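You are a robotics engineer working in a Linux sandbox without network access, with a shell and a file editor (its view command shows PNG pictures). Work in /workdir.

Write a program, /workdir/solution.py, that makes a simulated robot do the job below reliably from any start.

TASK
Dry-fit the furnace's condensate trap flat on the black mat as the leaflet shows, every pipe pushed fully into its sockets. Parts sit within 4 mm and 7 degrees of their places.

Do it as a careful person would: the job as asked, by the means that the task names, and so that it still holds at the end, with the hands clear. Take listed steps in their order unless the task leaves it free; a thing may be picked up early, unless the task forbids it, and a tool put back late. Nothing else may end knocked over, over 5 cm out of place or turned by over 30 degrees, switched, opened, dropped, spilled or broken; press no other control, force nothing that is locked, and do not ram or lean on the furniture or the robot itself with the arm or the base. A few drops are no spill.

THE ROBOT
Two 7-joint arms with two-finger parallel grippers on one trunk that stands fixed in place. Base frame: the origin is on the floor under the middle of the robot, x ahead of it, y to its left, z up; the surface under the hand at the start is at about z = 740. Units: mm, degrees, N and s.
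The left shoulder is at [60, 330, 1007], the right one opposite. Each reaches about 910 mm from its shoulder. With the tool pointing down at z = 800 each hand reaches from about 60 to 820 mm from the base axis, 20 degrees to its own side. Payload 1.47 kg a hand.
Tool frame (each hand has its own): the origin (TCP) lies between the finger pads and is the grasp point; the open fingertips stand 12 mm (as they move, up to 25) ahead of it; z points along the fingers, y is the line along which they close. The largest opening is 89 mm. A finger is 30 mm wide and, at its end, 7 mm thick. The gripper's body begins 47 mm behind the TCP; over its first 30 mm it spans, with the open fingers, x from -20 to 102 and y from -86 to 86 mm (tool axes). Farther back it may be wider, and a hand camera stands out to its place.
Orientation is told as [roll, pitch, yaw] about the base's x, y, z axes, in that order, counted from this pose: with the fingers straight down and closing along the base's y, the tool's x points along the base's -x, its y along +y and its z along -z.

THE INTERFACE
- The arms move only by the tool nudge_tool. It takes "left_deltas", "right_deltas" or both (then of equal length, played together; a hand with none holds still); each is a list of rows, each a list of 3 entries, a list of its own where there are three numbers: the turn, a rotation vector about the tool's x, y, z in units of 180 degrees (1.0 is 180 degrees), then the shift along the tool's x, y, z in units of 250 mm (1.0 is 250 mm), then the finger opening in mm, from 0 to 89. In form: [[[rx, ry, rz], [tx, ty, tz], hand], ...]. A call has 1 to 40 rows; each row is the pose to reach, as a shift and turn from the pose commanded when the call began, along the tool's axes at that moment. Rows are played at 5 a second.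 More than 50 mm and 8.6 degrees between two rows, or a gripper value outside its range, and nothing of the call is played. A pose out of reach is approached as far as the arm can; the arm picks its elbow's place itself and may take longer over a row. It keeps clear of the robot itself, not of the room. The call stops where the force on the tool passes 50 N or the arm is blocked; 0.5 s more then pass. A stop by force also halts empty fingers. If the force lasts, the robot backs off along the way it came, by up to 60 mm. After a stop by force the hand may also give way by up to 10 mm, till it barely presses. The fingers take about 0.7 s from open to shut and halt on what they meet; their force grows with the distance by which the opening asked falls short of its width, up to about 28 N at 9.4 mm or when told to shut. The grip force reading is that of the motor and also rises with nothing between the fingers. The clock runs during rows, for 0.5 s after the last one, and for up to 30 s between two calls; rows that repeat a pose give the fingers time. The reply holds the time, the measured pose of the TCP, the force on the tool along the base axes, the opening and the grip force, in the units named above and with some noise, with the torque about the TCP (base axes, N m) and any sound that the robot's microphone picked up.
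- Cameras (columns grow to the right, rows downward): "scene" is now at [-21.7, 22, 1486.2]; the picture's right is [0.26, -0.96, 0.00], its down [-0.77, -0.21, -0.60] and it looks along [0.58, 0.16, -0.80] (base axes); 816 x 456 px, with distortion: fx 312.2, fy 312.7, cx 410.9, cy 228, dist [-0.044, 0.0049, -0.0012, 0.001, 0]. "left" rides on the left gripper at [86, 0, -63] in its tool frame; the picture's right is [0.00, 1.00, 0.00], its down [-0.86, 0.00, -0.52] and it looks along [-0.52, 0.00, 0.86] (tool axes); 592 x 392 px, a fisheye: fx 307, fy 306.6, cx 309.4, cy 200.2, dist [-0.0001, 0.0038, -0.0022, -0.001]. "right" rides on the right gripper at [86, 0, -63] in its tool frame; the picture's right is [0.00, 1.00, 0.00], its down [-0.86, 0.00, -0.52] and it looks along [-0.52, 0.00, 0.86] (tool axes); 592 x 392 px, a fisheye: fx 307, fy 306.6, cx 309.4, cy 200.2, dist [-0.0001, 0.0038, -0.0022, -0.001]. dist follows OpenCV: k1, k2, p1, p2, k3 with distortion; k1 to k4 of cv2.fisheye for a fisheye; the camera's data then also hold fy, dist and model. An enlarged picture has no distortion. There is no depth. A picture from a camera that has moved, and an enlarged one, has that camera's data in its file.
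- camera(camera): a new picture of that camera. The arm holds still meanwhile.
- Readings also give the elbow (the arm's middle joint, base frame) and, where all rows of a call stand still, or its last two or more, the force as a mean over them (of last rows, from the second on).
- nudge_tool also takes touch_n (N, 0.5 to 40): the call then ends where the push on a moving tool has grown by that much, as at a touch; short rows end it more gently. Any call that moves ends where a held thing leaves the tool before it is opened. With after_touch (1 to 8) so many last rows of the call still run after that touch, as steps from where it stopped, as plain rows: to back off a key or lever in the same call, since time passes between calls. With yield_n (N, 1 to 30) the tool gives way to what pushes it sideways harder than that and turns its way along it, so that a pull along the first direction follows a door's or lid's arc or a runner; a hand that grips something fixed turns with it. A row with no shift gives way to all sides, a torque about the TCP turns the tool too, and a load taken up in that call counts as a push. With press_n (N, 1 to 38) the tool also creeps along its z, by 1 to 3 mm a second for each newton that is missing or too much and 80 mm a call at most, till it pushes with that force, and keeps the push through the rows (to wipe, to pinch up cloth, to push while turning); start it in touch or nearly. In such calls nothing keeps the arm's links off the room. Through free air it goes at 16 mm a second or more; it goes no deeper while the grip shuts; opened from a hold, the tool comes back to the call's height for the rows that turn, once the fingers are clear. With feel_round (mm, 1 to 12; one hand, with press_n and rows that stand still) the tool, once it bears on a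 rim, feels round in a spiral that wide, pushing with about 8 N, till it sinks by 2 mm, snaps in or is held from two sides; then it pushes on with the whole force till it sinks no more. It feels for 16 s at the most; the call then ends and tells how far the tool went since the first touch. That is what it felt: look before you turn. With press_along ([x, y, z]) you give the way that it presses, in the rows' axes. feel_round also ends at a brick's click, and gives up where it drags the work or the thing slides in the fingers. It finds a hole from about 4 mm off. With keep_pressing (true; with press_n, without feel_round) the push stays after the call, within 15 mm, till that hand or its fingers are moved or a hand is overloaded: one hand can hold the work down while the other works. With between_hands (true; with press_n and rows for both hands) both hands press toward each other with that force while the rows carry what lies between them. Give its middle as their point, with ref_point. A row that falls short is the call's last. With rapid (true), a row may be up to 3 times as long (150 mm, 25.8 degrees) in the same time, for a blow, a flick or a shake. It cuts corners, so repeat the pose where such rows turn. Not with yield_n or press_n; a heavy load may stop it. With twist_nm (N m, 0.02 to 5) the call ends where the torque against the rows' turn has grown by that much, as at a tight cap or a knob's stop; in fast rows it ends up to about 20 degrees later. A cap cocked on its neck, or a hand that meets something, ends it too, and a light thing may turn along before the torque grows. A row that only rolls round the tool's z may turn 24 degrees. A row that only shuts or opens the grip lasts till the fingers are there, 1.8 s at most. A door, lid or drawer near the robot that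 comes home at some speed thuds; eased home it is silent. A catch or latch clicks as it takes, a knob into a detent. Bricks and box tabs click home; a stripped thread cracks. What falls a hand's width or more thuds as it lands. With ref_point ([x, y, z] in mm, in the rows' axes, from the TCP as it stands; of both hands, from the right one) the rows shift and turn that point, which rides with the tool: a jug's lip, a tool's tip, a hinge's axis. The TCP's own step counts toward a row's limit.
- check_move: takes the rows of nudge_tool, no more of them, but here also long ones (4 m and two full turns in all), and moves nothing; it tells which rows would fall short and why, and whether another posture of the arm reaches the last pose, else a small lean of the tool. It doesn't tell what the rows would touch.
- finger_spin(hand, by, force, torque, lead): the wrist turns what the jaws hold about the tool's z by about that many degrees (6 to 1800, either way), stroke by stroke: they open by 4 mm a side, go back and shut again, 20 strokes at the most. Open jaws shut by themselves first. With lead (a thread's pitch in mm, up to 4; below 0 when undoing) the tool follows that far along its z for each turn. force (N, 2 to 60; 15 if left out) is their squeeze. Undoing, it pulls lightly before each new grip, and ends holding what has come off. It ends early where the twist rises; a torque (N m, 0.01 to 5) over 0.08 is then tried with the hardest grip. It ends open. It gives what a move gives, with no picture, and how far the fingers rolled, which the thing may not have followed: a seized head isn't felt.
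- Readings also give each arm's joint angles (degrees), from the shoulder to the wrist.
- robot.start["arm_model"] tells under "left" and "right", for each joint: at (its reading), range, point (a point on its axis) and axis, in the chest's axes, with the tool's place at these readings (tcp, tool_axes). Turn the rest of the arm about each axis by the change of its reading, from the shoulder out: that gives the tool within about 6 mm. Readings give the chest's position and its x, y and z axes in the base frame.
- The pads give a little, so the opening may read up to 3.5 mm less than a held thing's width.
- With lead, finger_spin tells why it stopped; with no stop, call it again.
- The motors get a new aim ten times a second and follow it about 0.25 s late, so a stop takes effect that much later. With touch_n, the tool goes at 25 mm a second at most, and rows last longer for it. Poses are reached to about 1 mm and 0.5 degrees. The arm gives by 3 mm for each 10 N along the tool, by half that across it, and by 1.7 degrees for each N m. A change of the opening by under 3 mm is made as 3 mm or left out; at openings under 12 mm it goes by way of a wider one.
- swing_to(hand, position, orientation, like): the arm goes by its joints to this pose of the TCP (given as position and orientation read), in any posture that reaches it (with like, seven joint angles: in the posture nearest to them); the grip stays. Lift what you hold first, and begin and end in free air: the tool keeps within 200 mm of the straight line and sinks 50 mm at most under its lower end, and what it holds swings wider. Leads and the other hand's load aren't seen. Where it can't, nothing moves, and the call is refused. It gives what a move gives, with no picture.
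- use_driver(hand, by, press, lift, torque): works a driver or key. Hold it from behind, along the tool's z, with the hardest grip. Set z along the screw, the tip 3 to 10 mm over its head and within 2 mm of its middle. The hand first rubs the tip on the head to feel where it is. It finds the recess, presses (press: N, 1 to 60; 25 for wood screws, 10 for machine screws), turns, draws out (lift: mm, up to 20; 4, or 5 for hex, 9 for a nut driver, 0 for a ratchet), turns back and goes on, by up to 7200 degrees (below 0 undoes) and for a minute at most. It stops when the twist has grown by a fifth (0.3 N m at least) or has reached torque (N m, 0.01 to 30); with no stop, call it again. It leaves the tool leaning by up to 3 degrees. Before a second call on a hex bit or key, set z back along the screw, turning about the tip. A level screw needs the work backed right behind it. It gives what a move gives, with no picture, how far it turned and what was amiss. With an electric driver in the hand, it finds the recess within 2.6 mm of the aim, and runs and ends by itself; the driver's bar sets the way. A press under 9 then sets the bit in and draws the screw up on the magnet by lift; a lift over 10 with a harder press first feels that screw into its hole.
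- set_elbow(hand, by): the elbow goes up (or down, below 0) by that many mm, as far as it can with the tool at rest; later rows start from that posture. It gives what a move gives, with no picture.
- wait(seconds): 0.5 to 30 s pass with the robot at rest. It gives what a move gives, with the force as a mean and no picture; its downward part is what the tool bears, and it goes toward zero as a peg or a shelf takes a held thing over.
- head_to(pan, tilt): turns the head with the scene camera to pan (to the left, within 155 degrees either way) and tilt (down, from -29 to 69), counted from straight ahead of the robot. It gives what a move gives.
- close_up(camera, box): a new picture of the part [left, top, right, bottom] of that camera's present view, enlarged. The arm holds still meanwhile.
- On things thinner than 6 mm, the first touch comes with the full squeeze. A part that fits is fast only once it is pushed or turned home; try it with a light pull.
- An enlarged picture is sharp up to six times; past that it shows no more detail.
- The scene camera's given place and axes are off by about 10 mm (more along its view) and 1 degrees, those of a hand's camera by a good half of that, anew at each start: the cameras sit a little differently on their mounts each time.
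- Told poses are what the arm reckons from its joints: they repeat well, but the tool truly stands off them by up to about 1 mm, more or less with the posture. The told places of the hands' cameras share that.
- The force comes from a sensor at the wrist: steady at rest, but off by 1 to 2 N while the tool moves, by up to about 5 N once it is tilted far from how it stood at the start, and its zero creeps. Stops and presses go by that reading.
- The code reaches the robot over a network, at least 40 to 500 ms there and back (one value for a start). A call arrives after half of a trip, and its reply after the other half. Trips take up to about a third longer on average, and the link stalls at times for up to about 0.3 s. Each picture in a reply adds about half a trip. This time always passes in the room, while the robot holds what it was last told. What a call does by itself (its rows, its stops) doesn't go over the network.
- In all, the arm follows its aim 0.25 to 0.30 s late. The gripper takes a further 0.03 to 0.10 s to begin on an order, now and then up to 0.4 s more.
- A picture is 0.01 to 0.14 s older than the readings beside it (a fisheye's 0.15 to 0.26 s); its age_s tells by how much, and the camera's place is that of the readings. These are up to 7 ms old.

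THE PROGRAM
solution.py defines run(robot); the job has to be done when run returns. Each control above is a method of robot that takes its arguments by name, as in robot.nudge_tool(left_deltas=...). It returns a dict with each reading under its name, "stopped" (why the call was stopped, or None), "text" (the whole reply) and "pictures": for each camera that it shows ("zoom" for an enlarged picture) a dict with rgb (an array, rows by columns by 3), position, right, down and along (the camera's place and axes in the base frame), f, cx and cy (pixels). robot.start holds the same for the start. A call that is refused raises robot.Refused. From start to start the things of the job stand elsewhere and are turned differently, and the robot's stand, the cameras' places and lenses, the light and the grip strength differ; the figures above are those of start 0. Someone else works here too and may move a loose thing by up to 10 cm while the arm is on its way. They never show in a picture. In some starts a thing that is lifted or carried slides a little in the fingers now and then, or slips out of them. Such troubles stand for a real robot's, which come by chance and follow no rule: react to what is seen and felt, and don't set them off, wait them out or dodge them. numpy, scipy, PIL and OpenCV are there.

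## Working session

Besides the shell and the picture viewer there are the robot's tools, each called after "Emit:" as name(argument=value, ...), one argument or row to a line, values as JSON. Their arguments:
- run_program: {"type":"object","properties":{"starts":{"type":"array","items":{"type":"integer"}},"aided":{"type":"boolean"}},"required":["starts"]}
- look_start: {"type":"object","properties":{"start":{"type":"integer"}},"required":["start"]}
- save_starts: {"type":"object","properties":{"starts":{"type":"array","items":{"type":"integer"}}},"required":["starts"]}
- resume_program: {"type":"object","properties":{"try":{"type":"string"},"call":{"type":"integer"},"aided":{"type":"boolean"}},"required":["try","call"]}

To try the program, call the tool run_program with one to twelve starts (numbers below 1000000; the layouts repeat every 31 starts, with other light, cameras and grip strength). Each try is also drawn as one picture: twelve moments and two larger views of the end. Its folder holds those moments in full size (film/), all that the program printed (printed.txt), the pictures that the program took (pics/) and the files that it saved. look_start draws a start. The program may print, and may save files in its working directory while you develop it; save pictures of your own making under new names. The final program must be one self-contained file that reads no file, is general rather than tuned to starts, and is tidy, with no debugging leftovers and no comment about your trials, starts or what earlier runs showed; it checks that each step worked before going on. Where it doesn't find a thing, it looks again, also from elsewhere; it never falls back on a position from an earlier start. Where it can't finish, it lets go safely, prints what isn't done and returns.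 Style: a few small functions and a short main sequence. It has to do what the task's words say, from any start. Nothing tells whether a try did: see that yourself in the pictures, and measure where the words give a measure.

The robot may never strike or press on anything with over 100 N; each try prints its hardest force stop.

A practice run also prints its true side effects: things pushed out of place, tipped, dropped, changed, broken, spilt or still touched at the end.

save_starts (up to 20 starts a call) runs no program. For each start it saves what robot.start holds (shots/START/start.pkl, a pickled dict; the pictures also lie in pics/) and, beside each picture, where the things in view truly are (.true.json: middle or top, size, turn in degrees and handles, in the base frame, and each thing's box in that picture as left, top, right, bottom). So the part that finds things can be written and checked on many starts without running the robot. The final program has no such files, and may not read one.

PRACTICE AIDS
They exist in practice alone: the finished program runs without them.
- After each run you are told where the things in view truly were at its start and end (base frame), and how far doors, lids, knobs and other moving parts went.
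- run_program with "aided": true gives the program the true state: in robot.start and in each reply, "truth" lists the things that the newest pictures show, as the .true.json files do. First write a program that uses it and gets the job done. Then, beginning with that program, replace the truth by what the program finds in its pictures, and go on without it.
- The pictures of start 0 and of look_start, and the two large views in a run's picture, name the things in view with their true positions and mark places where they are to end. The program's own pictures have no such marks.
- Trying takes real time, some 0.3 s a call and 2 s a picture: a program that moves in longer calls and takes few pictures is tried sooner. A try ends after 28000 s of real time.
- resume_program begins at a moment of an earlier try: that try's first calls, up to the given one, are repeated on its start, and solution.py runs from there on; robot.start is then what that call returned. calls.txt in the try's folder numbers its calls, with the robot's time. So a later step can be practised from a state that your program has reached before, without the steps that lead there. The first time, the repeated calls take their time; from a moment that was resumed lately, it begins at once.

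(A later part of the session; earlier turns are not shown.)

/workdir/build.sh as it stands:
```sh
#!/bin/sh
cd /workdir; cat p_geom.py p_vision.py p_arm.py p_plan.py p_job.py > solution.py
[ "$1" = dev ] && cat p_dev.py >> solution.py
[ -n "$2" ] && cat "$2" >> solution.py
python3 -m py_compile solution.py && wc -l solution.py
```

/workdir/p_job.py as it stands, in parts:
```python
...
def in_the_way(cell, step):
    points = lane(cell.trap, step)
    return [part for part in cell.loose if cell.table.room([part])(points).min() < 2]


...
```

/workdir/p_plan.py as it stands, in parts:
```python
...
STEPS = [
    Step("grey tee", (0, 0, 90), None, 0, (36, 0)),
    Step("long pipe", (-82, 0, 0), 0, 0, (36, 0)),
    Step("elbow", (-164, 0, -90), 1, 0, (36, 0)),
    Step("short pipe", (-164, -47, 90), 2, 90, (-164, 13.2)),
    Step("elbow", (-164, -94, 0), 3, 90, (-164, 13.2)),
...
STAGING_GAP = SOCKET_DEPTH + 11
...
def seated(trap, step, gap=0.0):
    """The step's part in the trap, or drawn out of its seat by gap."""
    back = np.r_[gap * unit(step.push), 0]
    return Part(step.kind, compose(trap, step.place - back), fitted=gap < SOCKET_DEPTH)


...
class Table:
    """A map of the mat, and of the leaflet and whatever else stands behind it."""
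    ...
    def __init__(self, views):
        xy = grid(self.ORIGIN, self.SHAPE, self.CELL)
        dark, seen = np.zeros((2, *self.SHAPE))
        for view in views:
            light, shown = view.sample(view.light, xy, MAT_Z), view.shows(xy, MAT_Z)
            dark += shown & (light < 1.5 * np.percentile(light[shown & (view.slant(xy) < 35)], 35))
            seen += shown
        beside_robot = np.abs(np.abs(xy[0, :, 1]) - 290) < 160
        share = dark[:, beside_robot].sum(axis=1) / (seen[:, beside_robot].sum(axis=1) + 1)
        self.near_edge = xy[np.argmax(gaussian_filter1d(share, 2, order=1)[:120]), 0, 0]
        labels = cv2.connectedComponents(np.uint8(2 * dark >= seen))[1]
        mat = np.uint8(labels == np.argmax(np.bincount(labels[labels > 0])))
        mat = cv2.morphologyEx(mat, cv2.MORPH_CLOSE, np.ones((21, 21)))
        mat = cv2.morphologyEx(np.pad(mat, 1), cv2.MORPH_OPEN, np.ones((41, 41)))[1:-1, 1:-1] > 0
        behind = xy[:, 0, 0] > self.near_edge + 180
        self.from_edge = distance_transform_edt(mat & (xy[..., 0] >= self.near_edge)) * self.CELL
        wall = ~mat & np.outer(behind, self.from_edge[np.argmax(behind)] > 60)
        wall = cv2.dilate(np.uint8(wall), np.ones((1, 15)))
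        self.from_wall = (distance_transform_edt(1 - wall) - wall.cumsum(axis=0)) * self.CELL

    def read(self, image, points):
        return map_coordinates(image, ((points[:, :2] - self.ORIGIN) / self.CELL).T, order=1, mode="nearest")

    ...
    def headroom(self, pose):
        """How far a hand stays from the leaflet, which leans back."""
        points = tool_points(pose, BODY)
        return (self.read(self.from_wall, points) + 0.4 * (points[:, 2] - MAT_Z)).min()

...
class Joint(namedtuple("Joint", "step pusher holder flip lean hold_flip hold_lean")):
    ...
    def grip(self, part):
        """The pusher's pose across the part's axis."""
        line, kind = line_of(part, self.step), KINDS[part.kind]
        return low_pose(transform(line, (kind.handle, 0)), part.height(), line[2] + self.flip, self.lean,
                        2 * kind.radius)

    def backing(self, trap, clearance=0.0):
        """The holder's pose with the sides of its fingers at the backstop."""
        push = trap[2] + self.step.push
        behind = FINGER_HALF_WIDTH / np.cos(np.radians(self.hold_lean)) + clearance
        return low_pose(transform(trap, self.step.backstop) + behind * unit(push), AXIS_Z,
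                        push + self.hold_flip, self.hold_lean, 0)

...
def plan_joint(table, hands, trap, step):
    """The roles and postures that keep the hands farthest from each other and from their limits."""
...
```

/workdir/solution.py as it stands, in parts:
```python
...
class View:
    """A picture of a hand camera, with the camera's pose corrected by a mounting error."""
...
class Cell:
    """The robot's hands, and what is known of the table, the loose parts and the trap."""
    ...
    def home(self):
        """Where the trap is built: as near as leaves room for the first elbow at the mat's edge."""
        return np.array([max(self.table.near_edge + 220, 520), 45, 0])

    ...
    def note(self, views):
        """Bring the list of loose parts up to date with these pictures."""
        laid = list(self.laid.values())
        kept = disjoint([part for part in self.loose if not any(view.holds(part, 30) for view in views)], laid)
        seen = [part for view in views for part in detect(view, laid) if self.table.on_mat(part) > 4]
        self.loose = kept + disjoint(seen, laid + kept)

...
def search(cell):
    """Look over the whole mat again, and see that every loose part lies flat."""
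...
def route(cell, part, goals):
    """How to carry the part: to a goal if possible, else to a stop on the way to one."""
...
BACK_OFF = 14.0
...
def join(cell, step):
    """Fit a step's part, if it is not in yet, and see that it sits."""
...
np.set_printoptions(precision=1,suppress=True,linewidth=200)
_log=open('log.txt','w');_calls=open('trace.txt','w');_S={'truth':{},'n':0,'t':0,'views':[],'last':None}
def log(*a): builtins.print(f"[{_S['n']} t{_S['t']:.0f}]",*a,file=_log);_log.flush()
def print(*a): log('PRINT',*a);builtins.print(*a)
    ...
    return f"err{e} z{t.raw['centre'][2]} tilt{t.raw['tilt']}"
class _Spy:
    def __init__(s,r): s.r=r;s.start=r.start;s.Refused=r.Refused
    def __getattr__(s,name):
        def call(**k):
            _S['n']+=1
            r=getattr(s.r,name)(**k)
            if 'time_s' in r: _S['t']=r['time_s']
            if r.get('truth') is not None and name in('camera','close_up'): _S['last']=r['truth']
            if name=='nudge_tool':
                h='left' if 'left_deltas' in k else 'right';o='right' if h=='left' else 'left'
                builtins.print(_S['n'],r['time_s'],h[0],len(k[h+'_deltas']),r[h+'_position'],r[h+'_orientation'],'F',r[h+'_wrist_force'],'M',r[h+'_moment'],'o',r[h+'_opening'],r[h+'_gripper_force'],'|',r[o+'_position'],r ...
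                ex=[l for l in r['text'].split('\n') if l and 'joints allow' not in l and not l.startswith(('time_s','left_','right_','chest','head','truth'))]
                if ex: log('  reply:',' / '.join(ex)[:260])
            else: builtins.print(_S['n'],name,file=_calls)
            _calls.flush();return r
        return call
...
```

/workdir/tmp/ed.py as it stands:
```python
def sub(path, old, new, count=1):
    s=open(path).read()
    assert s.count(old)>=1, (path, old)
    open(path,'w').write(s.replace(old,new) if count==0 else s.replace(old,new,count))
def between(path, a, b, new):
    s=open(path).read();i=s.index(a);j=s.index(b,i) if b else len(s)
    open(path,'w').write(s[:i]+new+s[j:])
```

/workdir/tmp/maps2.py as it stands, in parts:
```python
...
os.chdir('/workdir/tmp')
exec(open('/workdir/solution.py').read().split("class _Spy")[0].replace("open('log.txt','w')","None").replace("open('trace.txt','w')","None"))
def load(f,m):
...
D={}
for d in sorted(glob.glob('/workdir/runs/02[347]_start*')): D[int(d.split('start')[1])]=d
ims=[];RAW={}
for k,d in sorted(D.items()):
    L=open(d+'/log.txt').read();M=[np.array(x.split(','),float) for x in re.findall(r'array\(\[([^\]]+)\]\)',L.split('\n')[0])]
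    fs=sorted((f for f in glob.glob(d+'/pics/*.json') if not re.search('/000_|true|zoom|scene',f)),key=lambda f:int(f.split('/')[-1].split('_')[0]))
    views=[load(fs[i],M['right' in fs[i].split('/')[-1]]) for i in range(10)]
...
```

View /workdir/tmp/m.png

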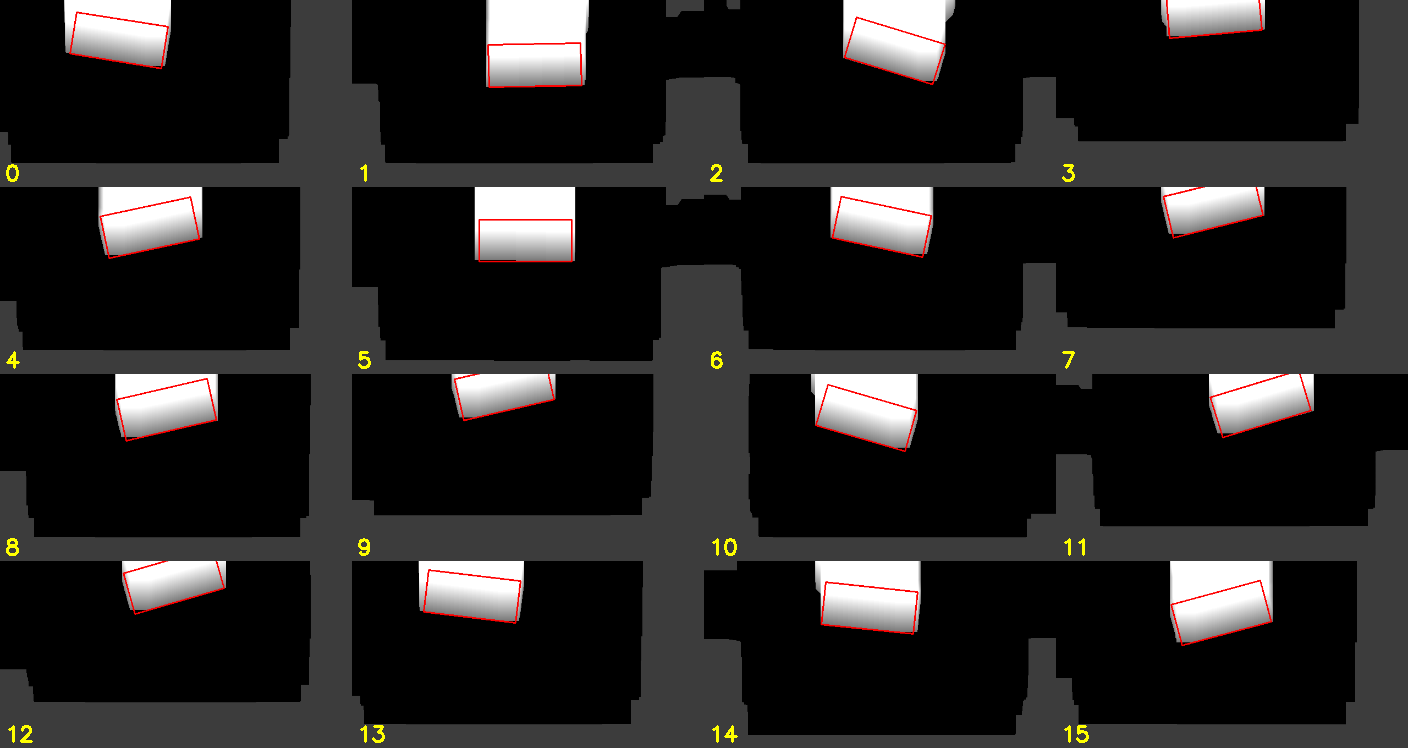

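```bash
cd /workdir && sed -i 's/cv2.MORPH_CLOSE, np.ones((21, 21))/cv2.MORPH_CLOSE, np.ones((27, 27))/' p_plan.py && ./build.sh dev && cat > tmp/feas.py <<'E'
"""feas.py: reach of every joint and first pick on the dev starts"""
import sys,glob,pickle,json,re,os
from PIL import Image
os.chdir('/workdir/tmp')
exec(open('/workdir/solution.py').read().split("class _Spy")[0].replace("open('log.txt','w')","None").replace("open('trace.txt','w')","None"))
def load(f,m):
    p=json.load(open(f));p={k:np.array(v) if isinstance(v,list) else v for k,v in p.items()};p['rgb']=np.array(Image.open(f[:-5]+'.png').convert('RGB'));return View(p,m)
D={}
for d in sorted(glob.glob('/workdir/runs/02[347]_start*')): D[int(d.split('start')[1])]=d
class R: start={}
for k,d in sorted(D.items()):
    if len(sys.argv)>1 and str(k) not in sys.argv[1:]: continue
    L=open(d+'/log.txt').read();M=[np.array(x.split(','),float) for x in re.findall(r'array\(\[([^\]]+)\]\)',L.split('\n')[0])]
    fs=sorted((f for f in glob.glob(d+'/pics/*.json') if not re.search('/000_|true|zoom|scene',f)),key=lambda f:int(f.split('/')[-1].split('_')[0]))
    V=[load(fs[i],M['right' in fs[i].split('/')[-1]]) for i in range(10)]
    c=Cell(R);c.table=Table(V);c.note(V);c.trap=c.home();out=[]
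    for s in STEPS[1:]:
        try:
            j=plan_joint(c.table,c.hands,c.trap,s);P=[j.grip(seated(c.trap,s,g)) for g in(0,STAGING_GAP)]+[j.backing(c.trap,g) for g in(0,BACK_OFF)]
            out.append('%s%d/%d h%.0f'%(j.pusher.name[0],j.lean,j.hold_lean,min(c.table.headroom(p) for p in P)))
        except Trouble: out.append('XXXX')
    bad=[]
    for p in c.loose:
        s=next(s for s in STEPS if s.kind==p.kind);w=route(c,p,[seated(c.trap,s,STAGING_GAP*(s is not STEPS[0])).pose])
        if not w: bad.append(p.kind)
    builtins.print(k,len(c.loose),' '.join(o if int(o.split('h')[-1] if 'h' in o else 0)<40 else '.' for o in out),'no route:',bad,flush=True)
E
export OMP_NUM_THREADS=1; (python3 tmp/feas.py 0 1 2 3 4 5 6 7 > tmp/f1.txt 2>&1 &  python3 tmp/feas.py 8 9 10 11 12 13 14 15 > tmp/f2.txt 2>&1; wait); cat tmp/f1.txt tmp/f2.txt
```

```text
1544 solution.py
0 14 . . . . . . . . . . . . . no route: ['adapter']
1 14 l16/-9 h32 . . . . l0/0 h21 . . . r0/0 h25 . r8/0 h13 . no route: ['medium pipe', 'medium pipe', 'barb']
2 14 . . . . . . . . . . . l0/0 h35 . no route: ['white tee']
3 14 . . . . . . . . . . . . . no route: ['cap']
4 14 . . . . . . . . . . . . . no route: ['barb']
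5 14 . . . . . . . . . . . l0/0 h35 . no route: ['grey tee', 'adapter', 'cap']
6 14 . . . . . . . . . . . . . no route: []
7 14 . . . . . . . . . . . . . no route: []
8 14 . . . . . . . . . . . . . no route: ['medium pipe', 'medium pipe', 'barb', 'cap']
9 14 . . . . . . . . . . . . . no route: ['grey tee']
10 14 . . . . . . . . . l0/0 h38 . l0/0 h25 . no route: ['medium pipe', 'medium pipe', 'cap']
11 14 . . . . . . . . . l0/0 h36 . l0/0 h22 . no route: ['adapter', 'cap']
12 14 . . . . . . . . . . . . . no route: ['barb']
13 14 . . . . . . . . . . . . . no route: ['adapter']
14 14 . . . . . . . . . . . . . no route: ['grey tee', 'cap']
15 14 l16/0 h32 l8/0 h32 . . . . . . . . . . . no route: ['medium pipe', 'medium pipe']
```

```bash
cd /workdir && python3 - <<'E'
import sys; sys.path.insert(0,'tmp')
from ed import *
sub('tmp/feas.py',"""        s=next(s for s in STEPS if s.kind==p.kind);w=route(c,p,[seated(c.trap,s,STAGING_GAP*(s is not STEPS[0])).pose])
""","""        s=next(s for s in STEPS if s.kind==p.kind);all_=c.loose;B=in_the_way(c,s);c.loose=[q for q in all_ if q not in B];w=route(c,p,[seated(c.trap,s,STAGING_GAP*(s is not STEPS[0])).pose]);c.loose=all_
        if w and w.cost>45: bad.append('%s cost %.0f'%(p.kind,w.cost))
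""")
E
export OMP_NUM_THREADS=1; (python3 tmp/feas.py 0 1 2 3 4 5 6 7 > tmp/f1.txt 2>&1 &  python3 tmp/feas.py 8 9 10 11 12 13 14 15 > tmp/f2.txt 2>&1; wait); cat tmp/f1.txt tmp/f2.txt | sed 's/ 14 .*no route/ /'
```

```text
0 : []
1 : ['cap cost 55']
2 : []
3 : ['cap cost 45']
4 : []
5 : []
6 : []
7 : []
8 : []
9 : []
10 : []
11 : ['cap cost 80']
12 : []
13 : []
14 : []
15 : []
```

```bash
cd /workdir
mkdir -p old/v028 && cp p_*.py old/v028/; ./build.sh dev
```

```text
1544 solution.py
```

Emit:
run_program(
  starts=[1,2,4,5,6,10,11,14,15,0,8,13],
  aided=true,
)

```text
start 1: the program ran to its end; ended at 2691 s after 1073 calls; force stops 0; side effects: none; picture: runs/028_start1/film.png
truly, at the start (base frame, mm): grey trap tee middle [493.0, -104.0, 757.0], turned 136.0 degrees; long drain pipe middle [452.0, 472.0, 753.0], turned -73.0 degrees; trap elbow middle [455.0, 15.0, 757.0], turned 121.0 degrees; short drain pipe middle [524.0, 268.0, 753.0], turned -96.0 degrees; trap elbow middle [398.0, -343.0, 757.0], turned -157.0 degrees; medium drain pipe middle [480.0, 398.0, 753.0], turned -75.0 degrees; white trap tee middle [577.0, -451.0, 757.0], turned -130.0 degrees; medium drain pipe middle [430.0, 273.0, 753.0], turned -95.0 degrees; short drain pipe middle [619.0, 355.0, 753.0], turned -101.0 degrees; hose barb middle [518.0, -301.0, 757.0], turned -85.0 degrees; short drain pipe middle [714.0, 435.0, 753.0], turned -56.0 degrees; cleanout cap middle [588.0, -232.0, 757.0], turned -70.0 degrees; short drain pipe middle [704.0, 235.0, 753.0], turned 12.0 degrees; threaded adapter middle [590.0, -321.0, 757.0], turned -60.0 degrees; leaflet middle [773.0, -31.0, 873.0], turned -89.0 degrees
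truly, at the end (base frame, mm): grey trap tee middle [546.0, 54.0, 757.0], turned 90.0 degrees; long drain pipe middle [464.0, 44.0, 756.0], turned -90.0 degrees; trap elbow middle [392.0, 35.0, 757.0], turned -89.0 degrees; short drain pipe middle [382.0, -3.0, 756.0], turned 180.0 degrees; trap elbow middle [392.0, -41.0, 757.0], turned 1.0 degrees; medium drain pipe middle [569.0, -48.0, 755.0], turned 91.0 degrees; white trap tee middle [507.0, -59.0, 757.0], turned -89.0 degrees; medium drain pipe middle [444.0, -50.0, 756.0], turned -89.0 degrees; short drain pipe middle [546.0, 92.0, 756.0], turned 180.0 degrees; hose barb middle [518.0, -301.0, 757.0], turned -85.0 degrees; short drain pipe middle [679.0, 281.0, 753.0], turned -69.0 degrees; cleanout cap middle [588.0, -232.0, 757.0], turned -70.0 degrees; short drain pipe middle [507.0, -102.0, 755.0], turned 62.0 degrees; threaded adapter middle [590.0, -321.0, 757.0], turned -60.0 degrees
Not done: the short pipe is not where it was. Still to fit: short pipe, adapter, cap, barb.

start 2: the program ran to its end; ended at 1990 s after 889 calls; force stops 0; side effects: none; picture: runs/028_start2/film.png
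truly, at the start (base frame, mm): grey trap tee middle [514.0, -33.0, 757.0], turned -14.0 degrees; long drain pipe middle [459.0, 397.0, 753.0], turned -84.0 degrees; trap elbow middle [474.0, -154.0, 757.0], turned -118.0 degrees; short drain pipe middle [608.0, 244.0, 753.0], turned -105.0 degrees; trap elbow middle [606.0, -473.0, 757.0], turned 42.0 degrees; medium drain pipe middle [442.0, 347.0, 753.0], turned -87.0 degrees; white trap tee middle [606.0, -161.0, 757.0], turned -180.0 degrees; medium drain pipe middle [510.0, 154.0, 753.0], turned -104.0 degrees; short drain pipe middle [503.0, 238.0, 753.0], turned -99.0 degrees; hose barb middle [583.0, -387.0, 757.0], turned -56.0 degrees; short drain pipe middle [670.0, 354.0, 753.0], turned -98.0 degrees; cleanout cap middle [589.0, -308.0, 757.0], turned -104.0 degrees; short drain pipe middle [749.0, 222.0, 753.0], turned 7.0 degrees; threaded adapter middle [516.0, -255.0, 757.0], turned -94.0 degrees
truly, at the end (base frame, mm): grey trap tee middle [544.0, 54.0, 757.0], turned 90.0 degrees; long drain pipe middle [462.0, 45.0, 756.0], turned -90.0 degrees; trap elbow middle [389.0, 35.0, 757.0], turned -90.0 degrees; short drain pipe middle [504.0, -96.0, 756.0], turned -180.0 degrees; trap elbow middle [389.0, -39.0, 757.0], turned 0.0 degrees; medium drain pipe middle [567.0, -49.0, 755.0], turned -90.0 degrees; white trap tee middle [504.0, -58.0, 757.0], turned -90.0 degrees; medium drain pipe middle [442.0, -49.0, 756.0], turned -90.0 degrees; short drain pipe middle [380.0, -2.0, 756.0], turned -180.0 degrees; hose barb middle [504.0, -131.0, 757.0], turned 98.0 degrees; short drain pipe middle [591.0, 44.0, 756.0], turned -91.0 degrees; cleanout cap middle [615.0, 44.0, 757.0], turned -90.0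 degrees; short drain pipe middle [544.0, 92.0, 756.0], turned 179.0 degrees; threaded adapter middle [545.0, 126.0, 757.0], turned 84.0 degrees

start 4: the program ran to its end; ended at 2939 s after 1359 calls; force stops 0; side effects: none; picture: runs/028_start4/film.png
truly, at the start (base frame, mm): grey trap tee middle [737.0, -203.0, 757.0], turned 149.0 degrees; long drain pipe middle [412.0, 459.0, 753.0], turned -93.0 degrees; trap elbow middle [694.0, -33.0, 757.0], turned -100.0 degrees; short drain pipe middle [574.0, 338.0, 753.0], turned -97.0 degrees; trap elbow middle [525.0, -138.0, 757.0], turned 97.0 degrees; medium drain pipe middle [492.0, 402.0, 753.0], turned -103.0 degrees; white trap tee middle [593.0, 101.0, 757.0], turned 74.0 degrees; medium drain pipe middle [571.0, 263.0, 753.0], turned -63.0 degrees; short drain pipe middle [610.0, 394.0, 753.0], turned -108.0 degrees; hose barb middle [442.0, -297.0, 757.0], turned -108.0 degrees; short drain pipe middle [708.0, 481.0, 753.0], turned -108.0 degrees; cleanout cap middle [612.0, -159.0, 757.0], turned -89.0 degrees; short drain pipe middle [662.0, 311.0, 753.0], turned 12.0 degrees; threaded adapter middle [522.0, -209.0, 757.0], turned -118.0 degrees
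truly, at the end (base frame, mm): grey trap tee middle [548.0, 54.0, 757.0], turned 90.0 degrees; long drain pipe middle [466.0, 44.0, 756.0], turned -90.0 degrees; trap elbow middle [392.0, -40.0, 757.0], turned -1.0 degrees; short drain pipe middle [383.0, -3.0, 756.0], turned 179.0 degrees; trap elbow middle [393.0, 35.0, 757.0], turned 0.0 degrees; medium drain pipe middle [570.0, -51.0, 755.0], turned -89.0 degrees; white trap tee middle [507.0, -61.0, 757.0], turned -89.0 degrees; medium drain pipe middle [445.0, -51.0, 756.0], turned -91.0 degrees; short drain pipe middle [548.0, 92.0, 756.0], turned 180.0 degrees; hose barb middle [507.0, -134.0, 757.0], turned 68.0 degrees; short drain pipe middle [595.0, 45.0, 756.0], turned -90.0 degrees; cleanout cap middle [618.0, 45.0, 757.0], turned -89.0 degrees; short drain pipe middle [507.0, -99.0, 756.0], turned 2.0 degrees; threaded adapter middle [547.0, 126.0, 757.0], turned -92.0 degrees

start 5: the program ran to its end; ended at 1987 s after 940 calls; force stops 0; side effects: none; picture: runs/028_start5/film.png
truly, at the start (base frame, mm): grey trap tee middle [662.0, 73.0, 757.0], turned -61.0 degrees; long drain pipe middle [377.0, 459.0, 753.0], turned -76.0 degrees; trap elbow middle [388.0, -36.0, 757.0], turned 102.0 degrees; short drain pipe middle [489.0, 176.0, 753.0], turned -68.0 degrees; trap elbow middle [405.0, -402.0, 757.0], turned -175.0 degrees; medium drain pipe middle [448.0, 360.0, 753.0], turned -98.0 degrees; white trap tee middle [522.0, 56.0, 757.0], turned 134.0 degrees; medium drain pipe middle [426.0, 281.0, 753.0], turned -108.0 degrees; short drain pipe middle [547.0, 258.0, 753.0], turned -74.0 degrees; hose barb middle [431.0, -202.0, 757.0], turned -76.0 degrees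; short drain pipe middle [637.0, 423.0, 753.0], turned -111.0 degrees; cleanout cap middle [613.0, -175.0, 757.0], turned -55.0 degrees; short drain pipe middle [548.0, 349.0, 753.0], turned -26.0 degrees; threaded adapter middle [603.0, -327.0, 757.0], turned -94.0 degrees
truly, at the end (base frame, mm): grey trap tee middle [516.0, 54.0, 757.0], turned 92.0 degrees; long drain pipe middle [435.0, 41.0, 756.0], turned -88.0 degrees; trap elbow middle [363.0, 29.0, 757.0], turned -88.0 degrees; short drain pipe middle [354.0, -9.0, 756.0], turned -179.0 degrees; trap elbow middle [365.0, -46.0, 757.0], turned 1.0 degrees; medium drain pipe middle [543.0, -49.0, 755.0], turned -89.0 degrees; white trap tee middle [480.0, -61.0, 757.0], turned -88.0 degrees; medium drain pipe middle [418.0, -54.0, 756.0], turned -87.0 degrees; short drain pipe middle [481.0, -98.0, 756.0], turned -178.0 degrees; hose barb middle [483.0, -133.0, 757.0], turned 95.0 degrees; short drain pipe middle [564.0, 46.0, 756.0], turned -88.0 degrees; cleanout cap middle [587.0, 46.0, 757.0], turned -88.0 degrees; short drain pipe middle [515.0, 92.0, 756.0], turned 157.0 degrees; threaded adapter middle [513.0, 126.0, 757.0], turned 95.0 degrees

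start 6: the program ran to its end; ended at 2420 s after 1084 calls; force stops 0; side effects: none; picture: runs/028_start6/film.png
truly, at the start (base frame, mm): grey trap tee middle [606.0, 114.0, 757.0], turned -166.0 degrees; long drain pipe middle [502.0, 404.0, 753.0], turned -85.0 degrees; trap elbow middle [434.0, -71.0, 757.0], turned -51.0 degrees; short drain pipe middle [637.0, 192.0, 753.0], turned -98.0 degrees; trap elbow middle [695.0, -199.0, 757.0], turned -49.0 degrees; medium drain pipe middle [457.0, 319.0, 753.0], turned -85.0 degrees; white trap tee middle [454.0, 68.0, 757.0], turned -133.0 degrees; medium drain pipe middle [465.0, 257.0, 753.0], turned -103.0 degrees; short drain pipe middle [592.0, 292.0, 753.0], turned -66.0 degrees; hose barb middle [605.0, -357.0, 757.0], turned -84.0 degrees; short drain pipe middle [672.0, 321.0, 753.0], turned -87.0 degrees; cleanout cap middle [537.0, -146.0, 757.0], turned -73.0 degrees; short drain pipe middle [715.0, 227.0, 753.0], turned -4.0 degrees; threaded adapter middle [580.0, -245.0, 757.0], turned -60.0 degrees
truly, at the end (base frame, mm): grey trap tee middle [549.0, 48.0, 757.0], turned 88.0 degrees; long drain pipe middle [467.0, 42.0, 756.0], turned -93.0 degrees; trap elbow middle [394.0, 36.0, 757.0], turned -92.0 degrees; short drain pipe middle [383.0, -1.0, 756.0], turned 177.0 degrees; trap elbow middle [391.0, -39.0, 757.0], turned -3.0 degrees; medium drain pipe middle [568.0, -56.0, 755.0], turned -93.0 degrees; white trap tee middle [505.0, -63.0, 757.0], turned -92.0 degrees; medium drain pipe middle [443.0, -51.0, 756.0], turned -92.0 degrees; short drain pipe middle [551.0, 86.0, 756.0], turned -3.0 degrees; hose barb middle [502.0, -137.0, 757.0], turned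 86.0 degrees; short drain pipe middle [596.0, 37.0, 756.0], turned -91.0 degrees; cleanout cap middle [620.0, 37.0, 757.0], turned -92.0 degrees; short drain pipe middle [504.0, -101.0, 756.0], turned -3.0 degrees; threaded adapter middle [553.0, 120.0, 757.0], turned 86.0 degrees

start 10: the program ran to its end; ended at 2352 s after 756 calls; force stops 0; side effects: none; picture: runs/028_start10/film.png
truly, at the start (base frame, mm): grey trap tee middle [391.0, -100.0, 757.0], turned -76.0 degrees; long drain pipe middle [504.0, 359.0, 753.0], turned -77.0 degrees; trap elbow middle [583.0, -227.0, 757.0], turned -15.0 degrees; short drain pipe middle [606.0, 67.0, 753.0], turned -88.0 degrees; trap elbow middle [446.0, -244.0, 757.0], turned -146.0 degrees; medium drain pipe middle [404.0, 236.0, 753.0], turned -89.0 degrees; white trap tee middle [495.0, -65.0, 757.0], turned 77.0 degrees; medium drain pipe middle [435.0, 91.0, 753.0], turned -92.0 degrees; short drain pipe middle [607.0, 259.0, 753.0], turned -55.0 degrees; hose barb middle [454.0, -393.0, 757.0], turned -89.0 degrees; short drain pipe middle [508.0, 203.0, 753.0], turned -118.0 degrees; cleanout cap middle [639.0, -296.0, 757.0], turned -68.0 degrees; short drain pipe middle [643.0, 178.0, 753.0], turned 2.0 degrees; threaded adapter middle [740.0, -388.0, 757.0], turned -112.0 degrees
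truly, at the end (base frame, mm): grey trap tee middle [548.0, 58.0, 757.0], turned 89.0 degrees; long drain pipe middle [466.0, 50.0, 756.0], turned -91.0 degrees; trap elbow middle [484.0, -195.0, 759.0], turned -135.0 degrees; short drain pipe middle [717.0, 169.0, 753.0], turned -42.0 degrees; trap elbow middle [392.0, 42.0, 757.0], turned -1.0 degrees; medium drain pipe middle [404.0, 236.0, 753.0], turned -89.0 degrees; white trap tee middle [495.0, -65.0, 757.0], turned 77.0 degrees; medium drain pipe middle [387.0, 350.0, 753.0], turned -2.0 degrees; short drain pipe middle [607.0, 259.0, 753.0], turned -55.0 degrees; hose barb middle [454.0, -393.0, 757.0], turned -89.0 degrees; short drain pipe middle [382.0, 4.0, 756.0], turned 179.0 degrees; cleanout cap middle [639.0, -296.0, 757.0], turned -68.0 degrees; short drain pipe middle [643.0, 178.0, 753.0], turned 2.0 degrees; threaded adapter middle [740.0, -388.0, 757.0], turned -112.0 degrees
Not done: the elbow is not where it was. Still to fit: elbow, medium pipe, white tee, short pipe, medium pipe, short pipe, short pipe, adapter, cap, barb.

start 11: the program ran to its end; ended at 2537 s after 987 calls; force stops 0; side effects: none; picture: runs/028_start11/film.png
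truly, at the start (base frame, mm): grey trap tee middle [683.0, 31.0, 757.0], turned 69.0 degrees; long drain pipe middle [479.0, 364.0, 753.0], turned -88.0 degrees; trap elbow middle [717.0, -139.0, 757.0], turned -153.0 degrees; short drain pipe middle [652.0, 165.0, 753.0], turned -52.0 degrees; trap elbow middle [603.0, -278.0, 757.0], turned 91.0 degrees; medium drain pipe middle [550.0, 311.0, 753.0], turned -88.0 degrees; white trap tee middle [481.0, -62.0, 757.0], turned -138.0 degrees; medium drain pipe middle [555.0, 207.0, 753.0], turned -114.0 degrees; short drain pipe middle [648.0, 273.0, 753.0], turned -81.0 degrees; hose barb middle [496.0, -327.0, 757.0], turned -123.0 degrees; short drain pipe middle [671.0, 398.0, 753.0], turned -110.0 degrees; cleanout cap middle [747.0, -245.0, 757.0], turned -94.0 degrees; short drain pipe middle [774.0, 153.0, 753.0], turned 14.0 degrees; threaded adapter middle [637.0, -404.0, 757.0], turned -112.0 degrees
truly, at the end (base frame, mm): grey trap tee middle [598.0, 55.0, 757.0], turned 90.0 degrees; long drain pipe middle [516.0, 45.0, 756.0], turned -90.0 degrees; trap elbow middle [444.0, -40.0, 757.0], turned 1.0 degrees; short drain pipe middle [434.0, -3.0, 756.0], turned 0.0 degrees; trap elbow middle [443.0, 35.0, 757.0], turned -90.0 degrees; medium drain pipe middle [651.0, -48.0, 753.0], turned -89.0 degrees; white trap tee middle [559.0, -58.0, 757.0], turned -89.0 degrees; medium drain pipe middle [496.0, -49.0, 756.0], turned -89.0 degrees; short drain pipe middle [648.0, 273.0, 753.0], turned -81.0 degrees; hose barb middle [496.0, -327.0, 757.0], turned -123.0 degrees; short drain pipe middle [671.0, 398.0, 753.0], turned -110.0 degrees; cleanout cap middle [747.0, -245.0, 757.0], turned -94.0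 degrees; short drain pipe middle [559.0, -97.0, 756.0], turned 64.0 degrees; threaded adapter middle [637.0, -404.0, 757.0], turned -112.0 degrees
Not done: the medium pipe has moved. Still to fit: medium pipe, short pipe, short pipe, adapter, cap, barb.

start 14: the program ran to its end; ended at 2951 s after 1048 calls; force stops 1, the hardest at 50 N; side effects: none; picture: runs/028_start14/film.png
truly, at the start (base frame, mm): grey trap tee middle [587.0, 56.0, 757.0], turned -96.0 degrees; long drain pipe middle [417.0, 380.0, 753.0], turned -93.0 degrees; trap elbow middle [478.0, 83.0, 757.0], turned 140.0 degrees; short drain pipe middle [499.0, 165.0, 753.0], turned -104.0 degrees; trap elbow middle [602.0, -146.0, 757.0], turned 103.0 degrees; medium drain pipe middle [422.0, 298.0, 753.0], turned -91.0 degrees; white trap tee middle [594.0, -28.0, 757.0], turned 114.0 degrees; medium drain pipe middle [360.0, 233.0, 753.0], turned -112.0 degrees; short drain pipe middle [558.0, 273.0, 753.0], turned -79.0 degrees; hose barb middle [449.0, -328.0, 757.0], turned -54.0 degrees; short drain pipe middle [609.0, 411.0, 753.0], turned -89.0 degrees; cleanout cap middle [526.0, -162.0, 757.0], turned -54.0 degrees; short drain pipe middle [614.0, 173.0, 753.0], turned 7.0 degrees; threaded adapter middle [539.0, -260.0, 757.0], turned -91.0 degrees
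truly, at the end (base frame, mm): grey trap tee middle [708.0, 308.0, 757.0], turned 78.0 degrees; long drain pipe middle [480.0, 168.0, 753.0], turned -76.0 degrees; trap elbow middle [680.0, 224.0, 757.0], turned -89.0 degrees; short drain pipe middle [352.0, -252.0, 756.0], turned 83.0 degrees; trap elbow middle [394.0, -266.0, 757.0], turned 175.0 degrees; medium drain pipe middle [422.0, 298.0, 753.0], turned -91.0 degrees; white trap tee middle [469.0, -57.0, 757.0], turned -91.0 degrees; medium drain pipe middle [406.0, -46.0, 755.0], turned -91.0 degrees; short drain pipe middle [398.0, -313.0, 755.0], turned -7.0 degrees; hose barb middle [449.0, -328.0, 757.0], turned -54.0 degrees; short drain pipe middle [609.0, 411.0, 753.0], turned -89.0 degrees; cleanout cap middle [609.0, -189.0, 757.0], turned 125.0 degrees; short drain pipe middle [759.0, 235.0, 753.0], turned 2.0 degrees; threaded adapter middle [539.0, -260.0, 757.0], turned -91.0 degrees
Not done: no way to move the short pipe. Still to fit: short pipe, medium pipe, short pipe, short pipe, adapter, cap, barb.

start 15: the program ran to its end; ended at 2145 s after 1029 calls; force stops 0; side effects: none; picture: runs/028_start15/film.png
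truly, at the start (base frame, mm): grey trap tee middle [492.0, 213.0, 757.0], turned 115.0 degrees; long drain pipe middle [516.0, 530.0, 753.0], turned -96.0 degrees; trap elbow middle [513.0, -97.0, 757.0], turned -4.0 degrees; short drain pipe middle [631.0, 248.0, 753.0], turned -91.0 degrees; trap elbow middle [459.0, -262.0, 757.0], turned -106.0 degrees; medium drain pipe middle [475.0, 444.0, 753.0], turned -55.0 degrees; white trap tee middle [470.0, 5.0, 757.0], turned 71.0 degrees; medium drain pipe middle [487.0, 319.0, 753.0], turned -93.0 degrees; short drain pipe middle [619.0, 326.0, 753.0], turned -63.0 degrees; hose barb middle [556.0, -333.0, 757.0], turned -98.0 degrees; short drain pipe middle [583.0, 463.0, 753.0], turned -90.0 degrees; cleanout cap middle [636.0, -99.0, 757.0], turned -129.0 degrees; short drain pipe middle [769.0, 344.0, 753.0], turned 17.0 degrees; threaded adapter middle [612.0, -297.0, 757.0], turned -86.0 degrees
truly, at the end (base frame, mm): grey trap tee middle [546.0, 56.0, 757.0], turned 89.0 degrees; long drain pipe middle [463.0, 47.0, 756.0], turned -91.0 degrees; trap elbow middle [391.0, 39.0, 757.0], turned -92.0 degrees; short drain pipe middle [379.0, 1.0, 756.0], turned 177.0 degrees; trap elbow middle [388.0, -37.0, 757.0], turned -1.0 degrees; medium drain pipe middle [565.0, -48.0, 755.0], turned -91.0 degrees; white trap tee middle [502.0, -56.0, 757.0], turned -91.0 degrees; medium drain pipe middle [440.0, -46.0, 756.0], turned -90.0 degrees; short drain pipe middle [501.0, -94.0, 756.0], turned 179.0 degrees; hose barb middle [501.0, -129.0, 757.0], turned 88.0 degrees; short drain pipe middle [593.0, 46.0, 756.0], turned -91.0 degrees; cleanout cap middle [616.0, 46.0, 757.0], turned -91.0 degrees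; short drain pipe middle [546.0, 94.0, 756.0], turned -3.0 degrees; threaded adapter middle [547.0, 127.0, 757.0], turned 85.0 degrees

start 0: the program ran to its end; ended at 2275 s after 1032 calls; force stops 0; side effects: none; picture: runs/028_start0/film.png
truly, at the start (base frame, mm): grey trap tee middle [636.0, 286.0, 757.0], turned 149.0 degrees; long drain pipe middle [488.0, 540.0, 753.0], turned -74.0 degrees; trap elbow middle [432.0, -38.0, 757.0], turned -34.0 degrees; short drain pipe middle [546.0, 312.0, 753.0], turned -110.0 degrees; trap elbow middle [721.0, -213.0, 757.0], turned 0.0 degrees; medium drain pipe middle [445.0, 324.0, 753.0], turned -71.0 degrees; white trap tee middle [507.0, 176.0, 757.0], turned 109.0 degrees; medium drain pipe middle [408.0, 413.0, 753.0], turned -96.0 degrees; short drain pipe middle [590.0, 421.0, 753.0], turned -113.0 degrees; hose barb middle [406.0, -135.0, 757.0], turned -69.0 degrees; short drain pipe middle [620.0, 515.0, 753.0], turned -74.0 degrees; cleanout cap middle [753.0, -73.0, 757.0], turned -111.0 degrees; short drain pipe middle [717.0, 351.0, 753.0], turned -16.0 degrees; threaded adapter middle [546.0, -125.0, 757.0], turned -66.0 degrees
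truly, at the end (base frame, mm): grey trap tee middle [548.0, 65.0, 757.0], turned 92.0 degrees; long drain pipe middle [467.0, 52.0, 756.0], turned -87.0 degrees; trap elbow middle [395.0, 38.0, 757.0], turned -87.0 degrees; short drain pipe middle [387.0, 0.0, 756.0], turned -172.0 degrees; trap elbow middle [399.0, -36.0, 757.0], turned 3.0 degrees; medium drain pipe middle [451.0, -43.0, 756.0], turned -87.0 degrees; white trap tee middle [514.0, -50.0, 757.0], turned -87.0 degrees; medium drain pipe middle [576.0, -37.0, 755.0], turned -87.0 degrees; short drain pipe middle [547.0, 103.0, 756.0], turned -178.0 degrees; hose barb middle [517.0, -123.0, 757.0], turned 92.0 degrees; short drain pipe middle [597.0, 57.0, 757.0], turned -90.0 degrees; cleanout cap middle [620.0, 57.0, 757.0], turned -90.0 degrees; short drain pipe middle [515.0, -88.0, 756.0], turned 1.0 degrees; threaded adapter middle [546.0, 137.0, 757.0], turned 87.0 degrees

start 8: the program ran to its end; ended at 2029 s after 1008 calls; force stops 0; side effects: none; picture: runs/028_start8/film.png
truly, at the start (base frame, mm): grey trap tee middle [614.0, 145.0, 757.0], turned -56.0 degrees; long drain pipe middle [475.0, 451.0, 753.0], turned -112.0 degrees; trap elbow middle [468.0, -4.0, 757.0], turned -25.0 degrees; short drain pipe middle [544.0, 280.0, 753.0], turned -115.0 degrees; trap elbow middle [482.0, -119.0, 757.0], turned 141.0 degrees; medium drain pipe middle [514.0, 363.0, 753.0], turned -58.0 degrees; white trap tee middle [656.0, 19.0, 757.0], turned -131.0 degrees; medium drain pipe middle [419.0, 179.0, 753.0], turned -79.0 degrees; short drain pipe middle [612.0, 355.0, 753.0], turned -63.0 degrees; hose barb middle [432.0, -274.0, 757.0], turned -92.0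 degrees; short drain pipe middle [732.0, 409.0, 753.0], turned -75.0 degrees; cleanout cap middle [564.0, -221.0, 757.0], turned -64.0 degrees; short drain pipe middle [644.0, 260.0, 753.0], turned 9.0 degrees; threaded adapter middle [732.0, -333.0, 757.0], turned -99.0 degrees
truly, at the end (base frame, mm): grey trap tee middle [546.0, 53.0, 757.0], turned 92.0 degrees; long drain pipe middle [465.0, 40.0, 756.0], turned -88.0 degrees; trap elbow middle [394.0, -48.0, 757.0], turned 0.0 degrees; short drain pipe middle [384.0, -11.0, 756.0], turned -179.0 degrees; trap elbow middle [393.0, 27.0, 757.0], turned -88.0 degrees; medium drain pipe middle [572.0, -52.0, 755.0], turned -88.0 degrees; white trap tee middle [509.0, -64.0, 757.0], turned -88.0 degrees; medium drain pipe middle [447.0, -57.0, 756.0], turned -88.0 degrees; short drain pipe middle [545.0, 91.0, 756.0], turned -177.0 degrees; hose barb middle [512.0, -137.0, 757.0], turned 84.0 degrees; short drain pipe middle [594.0, 45.0, 756.0], turned -88.0 degrees; cleanout cap middle [617.0, 45.0, 757.0], turned -88.0 degrees; short drain pipe middle [510.0, -102.0, 756.0], turned -178.0 degrees; threaded adapter middle [543.0, 125.0, 757.0], turned 93.0 degrees

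start 13: the program ran to its end; ended at 1839 s after 929 calls; force stops 0; side effects: none; picture: runs/028_start13/film.png
truly, at the start (base frame, mm): grey trap tee middle [644.0, 139.0, 757.0], turned -47.0 degrees; long drain pipe middle [438.0, 560.0, 753.0], turned -79.0 degrees; trap elbow middle [492.0, -62.0, 757.0], turned 8.0 degrees; short drain pipe middle [506.0, 381.0, 753.0], turned -120.0 degrees; trap elbow middle [709.0, -25.0, 757.0], turned 46.0 degrees; medium drain pipe middle [420.0, 480.0, 753.0], turned -124.0 degrees; white trap tee middle [524.0, 135.0, 757.0], turned 134.0 degrees; medium drain pipe middle [442.0, 307.0, 753.0], turned -76.0 degrees; short drain pipe middle [623.0, 437.0, 753.0], turned -125.0 degrees; hose barb middle [488.0, -248.0, 757.0], turned -52.0 degrees; short drain pipe middle [611.0, 503.0, 753.0], turned -91.0 degrees; cleanout cap middle [670.0, -162.0, 757.0], turned -124.0 degrees; short drain pipe middle [681.0, 341.0, 753.0], turned 33.0 degrees; threaded adapter middle [589.0, -243.0, 757.0], turned -88.0 degrees
truly, at the end (base frame, mm): grey trap tee middle [549.0, 53.0, 757.0], turned 93.0 degrees; long drain pipe middle [467.0, 39.0, 756.0], turned -87.0 degrees; trap elbow middle [396.0, 26.0, 757.0], turned -87.0 degrees; short drain pipe middle [387.0, -12.0, 756.0], turned -178.0 degrees; trap elbow middle [398.0, -50.0, 757.0], turned 2.0 degrees; medium drain pipe middle [451.0, -57.0, 756.0], turned 92.0 degrees; white trap tee middle [514.0, -64.0, 757.0], turned -87.0 degrees; medium drain pipe middle [576.0, -51.0, 755.0], turned -87.0 degrees; short drain pipe middle [516.0, -101.0, 756.0], turned -176.0 degrees; hose barb middle [519.0, -136.0, 757.0], turned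 -87.0 degrees; short drain pipe middle [596.0, 46.0, 756.0], turned -87.0 degrees; cleanout cap middle [619.0, 47.0, 757.0], turned -87.0 degrees; short drain pipe middle [546.0, 91.0, 756.0], turned -1.0 degrees; threaded adapter middle [544.0, 124.0, 757.0], turned 99.0 degrees
```

```bash
cd /workdir; for k in 1 10 11 14; do echo "== $k"; grep "TROUBLE\|SEARCH\|INSPECT\|LEVEL\|SHOVE\|STEP" runs/028_start$k/log.txt | grep -v SEARCH | cut -c1-130 | awk '/STEP/{printf "%s%s ",$3,$4;next}{print}' | head -30; done
```

```text
== 1
STEP0 STEP1 [95 t258] TROUBLE in push_home the long pipe has moved
STEP1 [121 t345] TROUBLE in measure the long pipe was not where it had been
STEP1 STEP2 STEP1 [204 t539] TROUBLE in carry the left hand met something on its way down
STEP2 STEP1 STEP3 STEP4 STEP3 STEP5 STEP6 STEP5 [477 t1113] TROUBLE in carry the right hand was stopped: stopped in row 8 (right hand): the held thing left the tool; the commande
STEP6 STEP5 STEP7 STEP8 STEP9 STEP10 [720 t1631] TROUBLE in carry the left hand was stopped: stopped in row 6 (left hand): the held thing left the tool; the commanded 
STEP10 [756 t1736] TROUBLE in examine the short pipe is not where it was
STEP10 [791 t1843] TROUBLE in examine the short pipe is not where it was
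STEP10 [826 t1950] TROUBLE in examine the short pipe is not where it was
STEP10 [861 t2057] TROUBLE in examine the short pipe is not where it was
STEP10 [896 t2164] TROUBLE in examine the short pipe is not where it was
STEP10 [931 t2268] TROUBLE in examine the short pipe is not where it was
STEP10 [967 t2373] TROUBLE in examine the short pipe is not where it was
STEP10 [1002 t2478] TROUBLE in examine the short pipe is not where it was
STEP10 [1037 t2583] TROUBLE in examine the short pipe is not where it was
STEP10 [1072 t2687] TROUBLE in examine the short pipe is not where it was
== 10
STEP0 [84 t243] TROUBLE in carry the right hand was stopped: stopped in row 1 (right hand): the held thing left the tool; the commanded 
STEP0 STEP1 STEP2 STEP1 [193 t502] TROUBLE in carry the right hand was stopped: stopped in row 4 (right hand): the held thing left the tool; the commanded
STEP2 STEP1 STEP3 STEP4 STEP3 [348 t867] TROUBLE in carry the right hand was stopped: stopped in row 5 (right hand): the held thing left the tool; the commanded
STEP4 STEP3 [379 t971] TROUBLE in examine the elbow is not where it was
STEP4 STEP3 [409 t1082] TROUBLE in examine the elbow is not where it was
STEP4 STEP3 [462 t1274] TROUBLE in examine the elbow is not where it was
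STEP4 STEP3 [491 t1381] TROUBLE in examine the elbow is not where it was
STEP4 STEP3 [521 t1491] TROUBLE in examine the elbow is not where it was
STEP4 STEP3 [552 t1601] TROUBLE in examine the elbow is not where it was
STEP4 STEP3 [605 t1793] TROUBLE in examine the elbow is not where it was
STEP4 STEP3 [634 t1899] TROUBLE in examine the elbow is not where it was
STEP4 STEP3 [664 t2011] TROUBLE in examine the elbow is not where it was
STEP4 STEP3 [694 t2122] TROUBLE in examine the elbow is not where it was
STEP4 STEP3 [724 t2232] TROUBLE in examine the elbow is not where it was
STEP4 STEP3 [754 t2340] TROUBLE in examine the elbow is not where it was
== 11
STEP0 STEP1 STEP2 STEP1 [117 t297] TROUBLE in carry the right hand met something on its way down
[143 t351]  LEVEL [ 685.9 -116. ]
[153 t400] TROUBLE in carry the right hand met something on its way down
[181 t457]  LEVEL [ 684.3 -116.1]
STEP2 STEP1 STEP3 STEP4 STEP3 [344 t817] TROUBLE in join the elbow is not to be seen
STEP4 STEP3 [391 t977] TROUBLE in join the elbow is not to be seen
STEP4 STEP3 [438 t1137] TROUBLE in join the elbow is not to be seen
[460 t1212]  LEVEL [ 560.8 -100.8]
STEP4 STEP3 STEP5 STEP6 STEP5 STEP7 STEP8 [738 t1752] TROUBLE in push_home the medium pipe has moved
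STEP8 [765 t1839] TROUBLE in push_home the medium pipe has moved
STEP8 [792 t1925] TROUBLE in push_home the medium pipe has moved
STEP8 [820 t2013] TROUBLE in push_home the medium pipe has moved
STEP8 [847 t2098] TROUBLE in push_home the medium pipe has moved
STEP8 [875 t2186] TROUBLE in push_home the medium pipe has moved
STEP8 [903 t2272] TROUBLE in push_home the medium pipe has moved
STEP8 [931 t2358] TROUBLE in push_home the medium pipe has moved
STEP8 [958 t2445] TROUBLE in push_home the medium pipe has moved
STEP8 [986 t2533] TROUBLE in push_home the medium pipe has moved
== 14
STEP0 STEP1 STEP2 STEP1 STEP3 STEP4 STEP3 [275 t620] TROUBLE in carry the left hand met something on its way down
[302 t678]  LEVEL [673.3 231.3]
[304 t711]  SHOVE elbow [674.4 231.1  21. ]
STEP4 STEP3 [315 t741] TROUBLE in measure the short pipe was not where it had been
STEP3 [368 t876] TROUBLE in push_home the left hand met something on its way down
STEP3 [408 t987] TROUBLE in push_home the left hand met something on its way down
STEP3 STEP4 STEP3 STEP5 [631 t1465] TROUBLE in carry the cap has moved
STEP5 STEP6 STEP5 STEP7 [820 t1906]  SHOVE short pipe [759.7 235.3  92.4]
[820 t1906] TROUBLE in shove no way to move the short pipe
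STEP7 [846 t2020]  SHOVE short pipe [760.  235.1  92.4]
[846 t2020] TROUBLE in shove no way to move the short pipe
STEP7 [871 t2133]  SHOVE short pipe [759.8 235.5  92.4]
[871 t2133] TROUBLE in shove no way to move the short pipe
STEP7 [896 t2243]  SHOVE short pipe [759.8 235.5  92.5]
[896 t2243] TROUBLE in shove no way to move the short pipe
STEP7 [921 t2356]  SHOVE short pipe [759.3 235.3  92.4]
[921 t2356] TROUBLE in shove no way to move the short pipe
STEP7 [946 t2467]  SHOVE short pipe [759.7 235.3  92.4]
[946 t2467] TROUBLE in shove no way to move the short pipe
STEP7 [971 t2580]  SHOVE short pipe [759.8 235.4  92.4]
[971 t2580] TROUBLE in shove no way to move the short pipe
STEP7 [996 t2692]  SHOVE short pipe [759.7 235.3  92.3]
[996 t2692] TROUBLE in shove no way to move the short pipe
STEP7 [1022 t2806]  SHOVE short pipe [759.8 235.1  92.4]
[1022 t2806] TROUBLE in shove no way to move the short pipe
STEP7 [1047 t2918]  SHOVE short pipe [759.8 235.4  92.3]
[1047 t2918] TROUBLE in shove no way to move the short pipe
```

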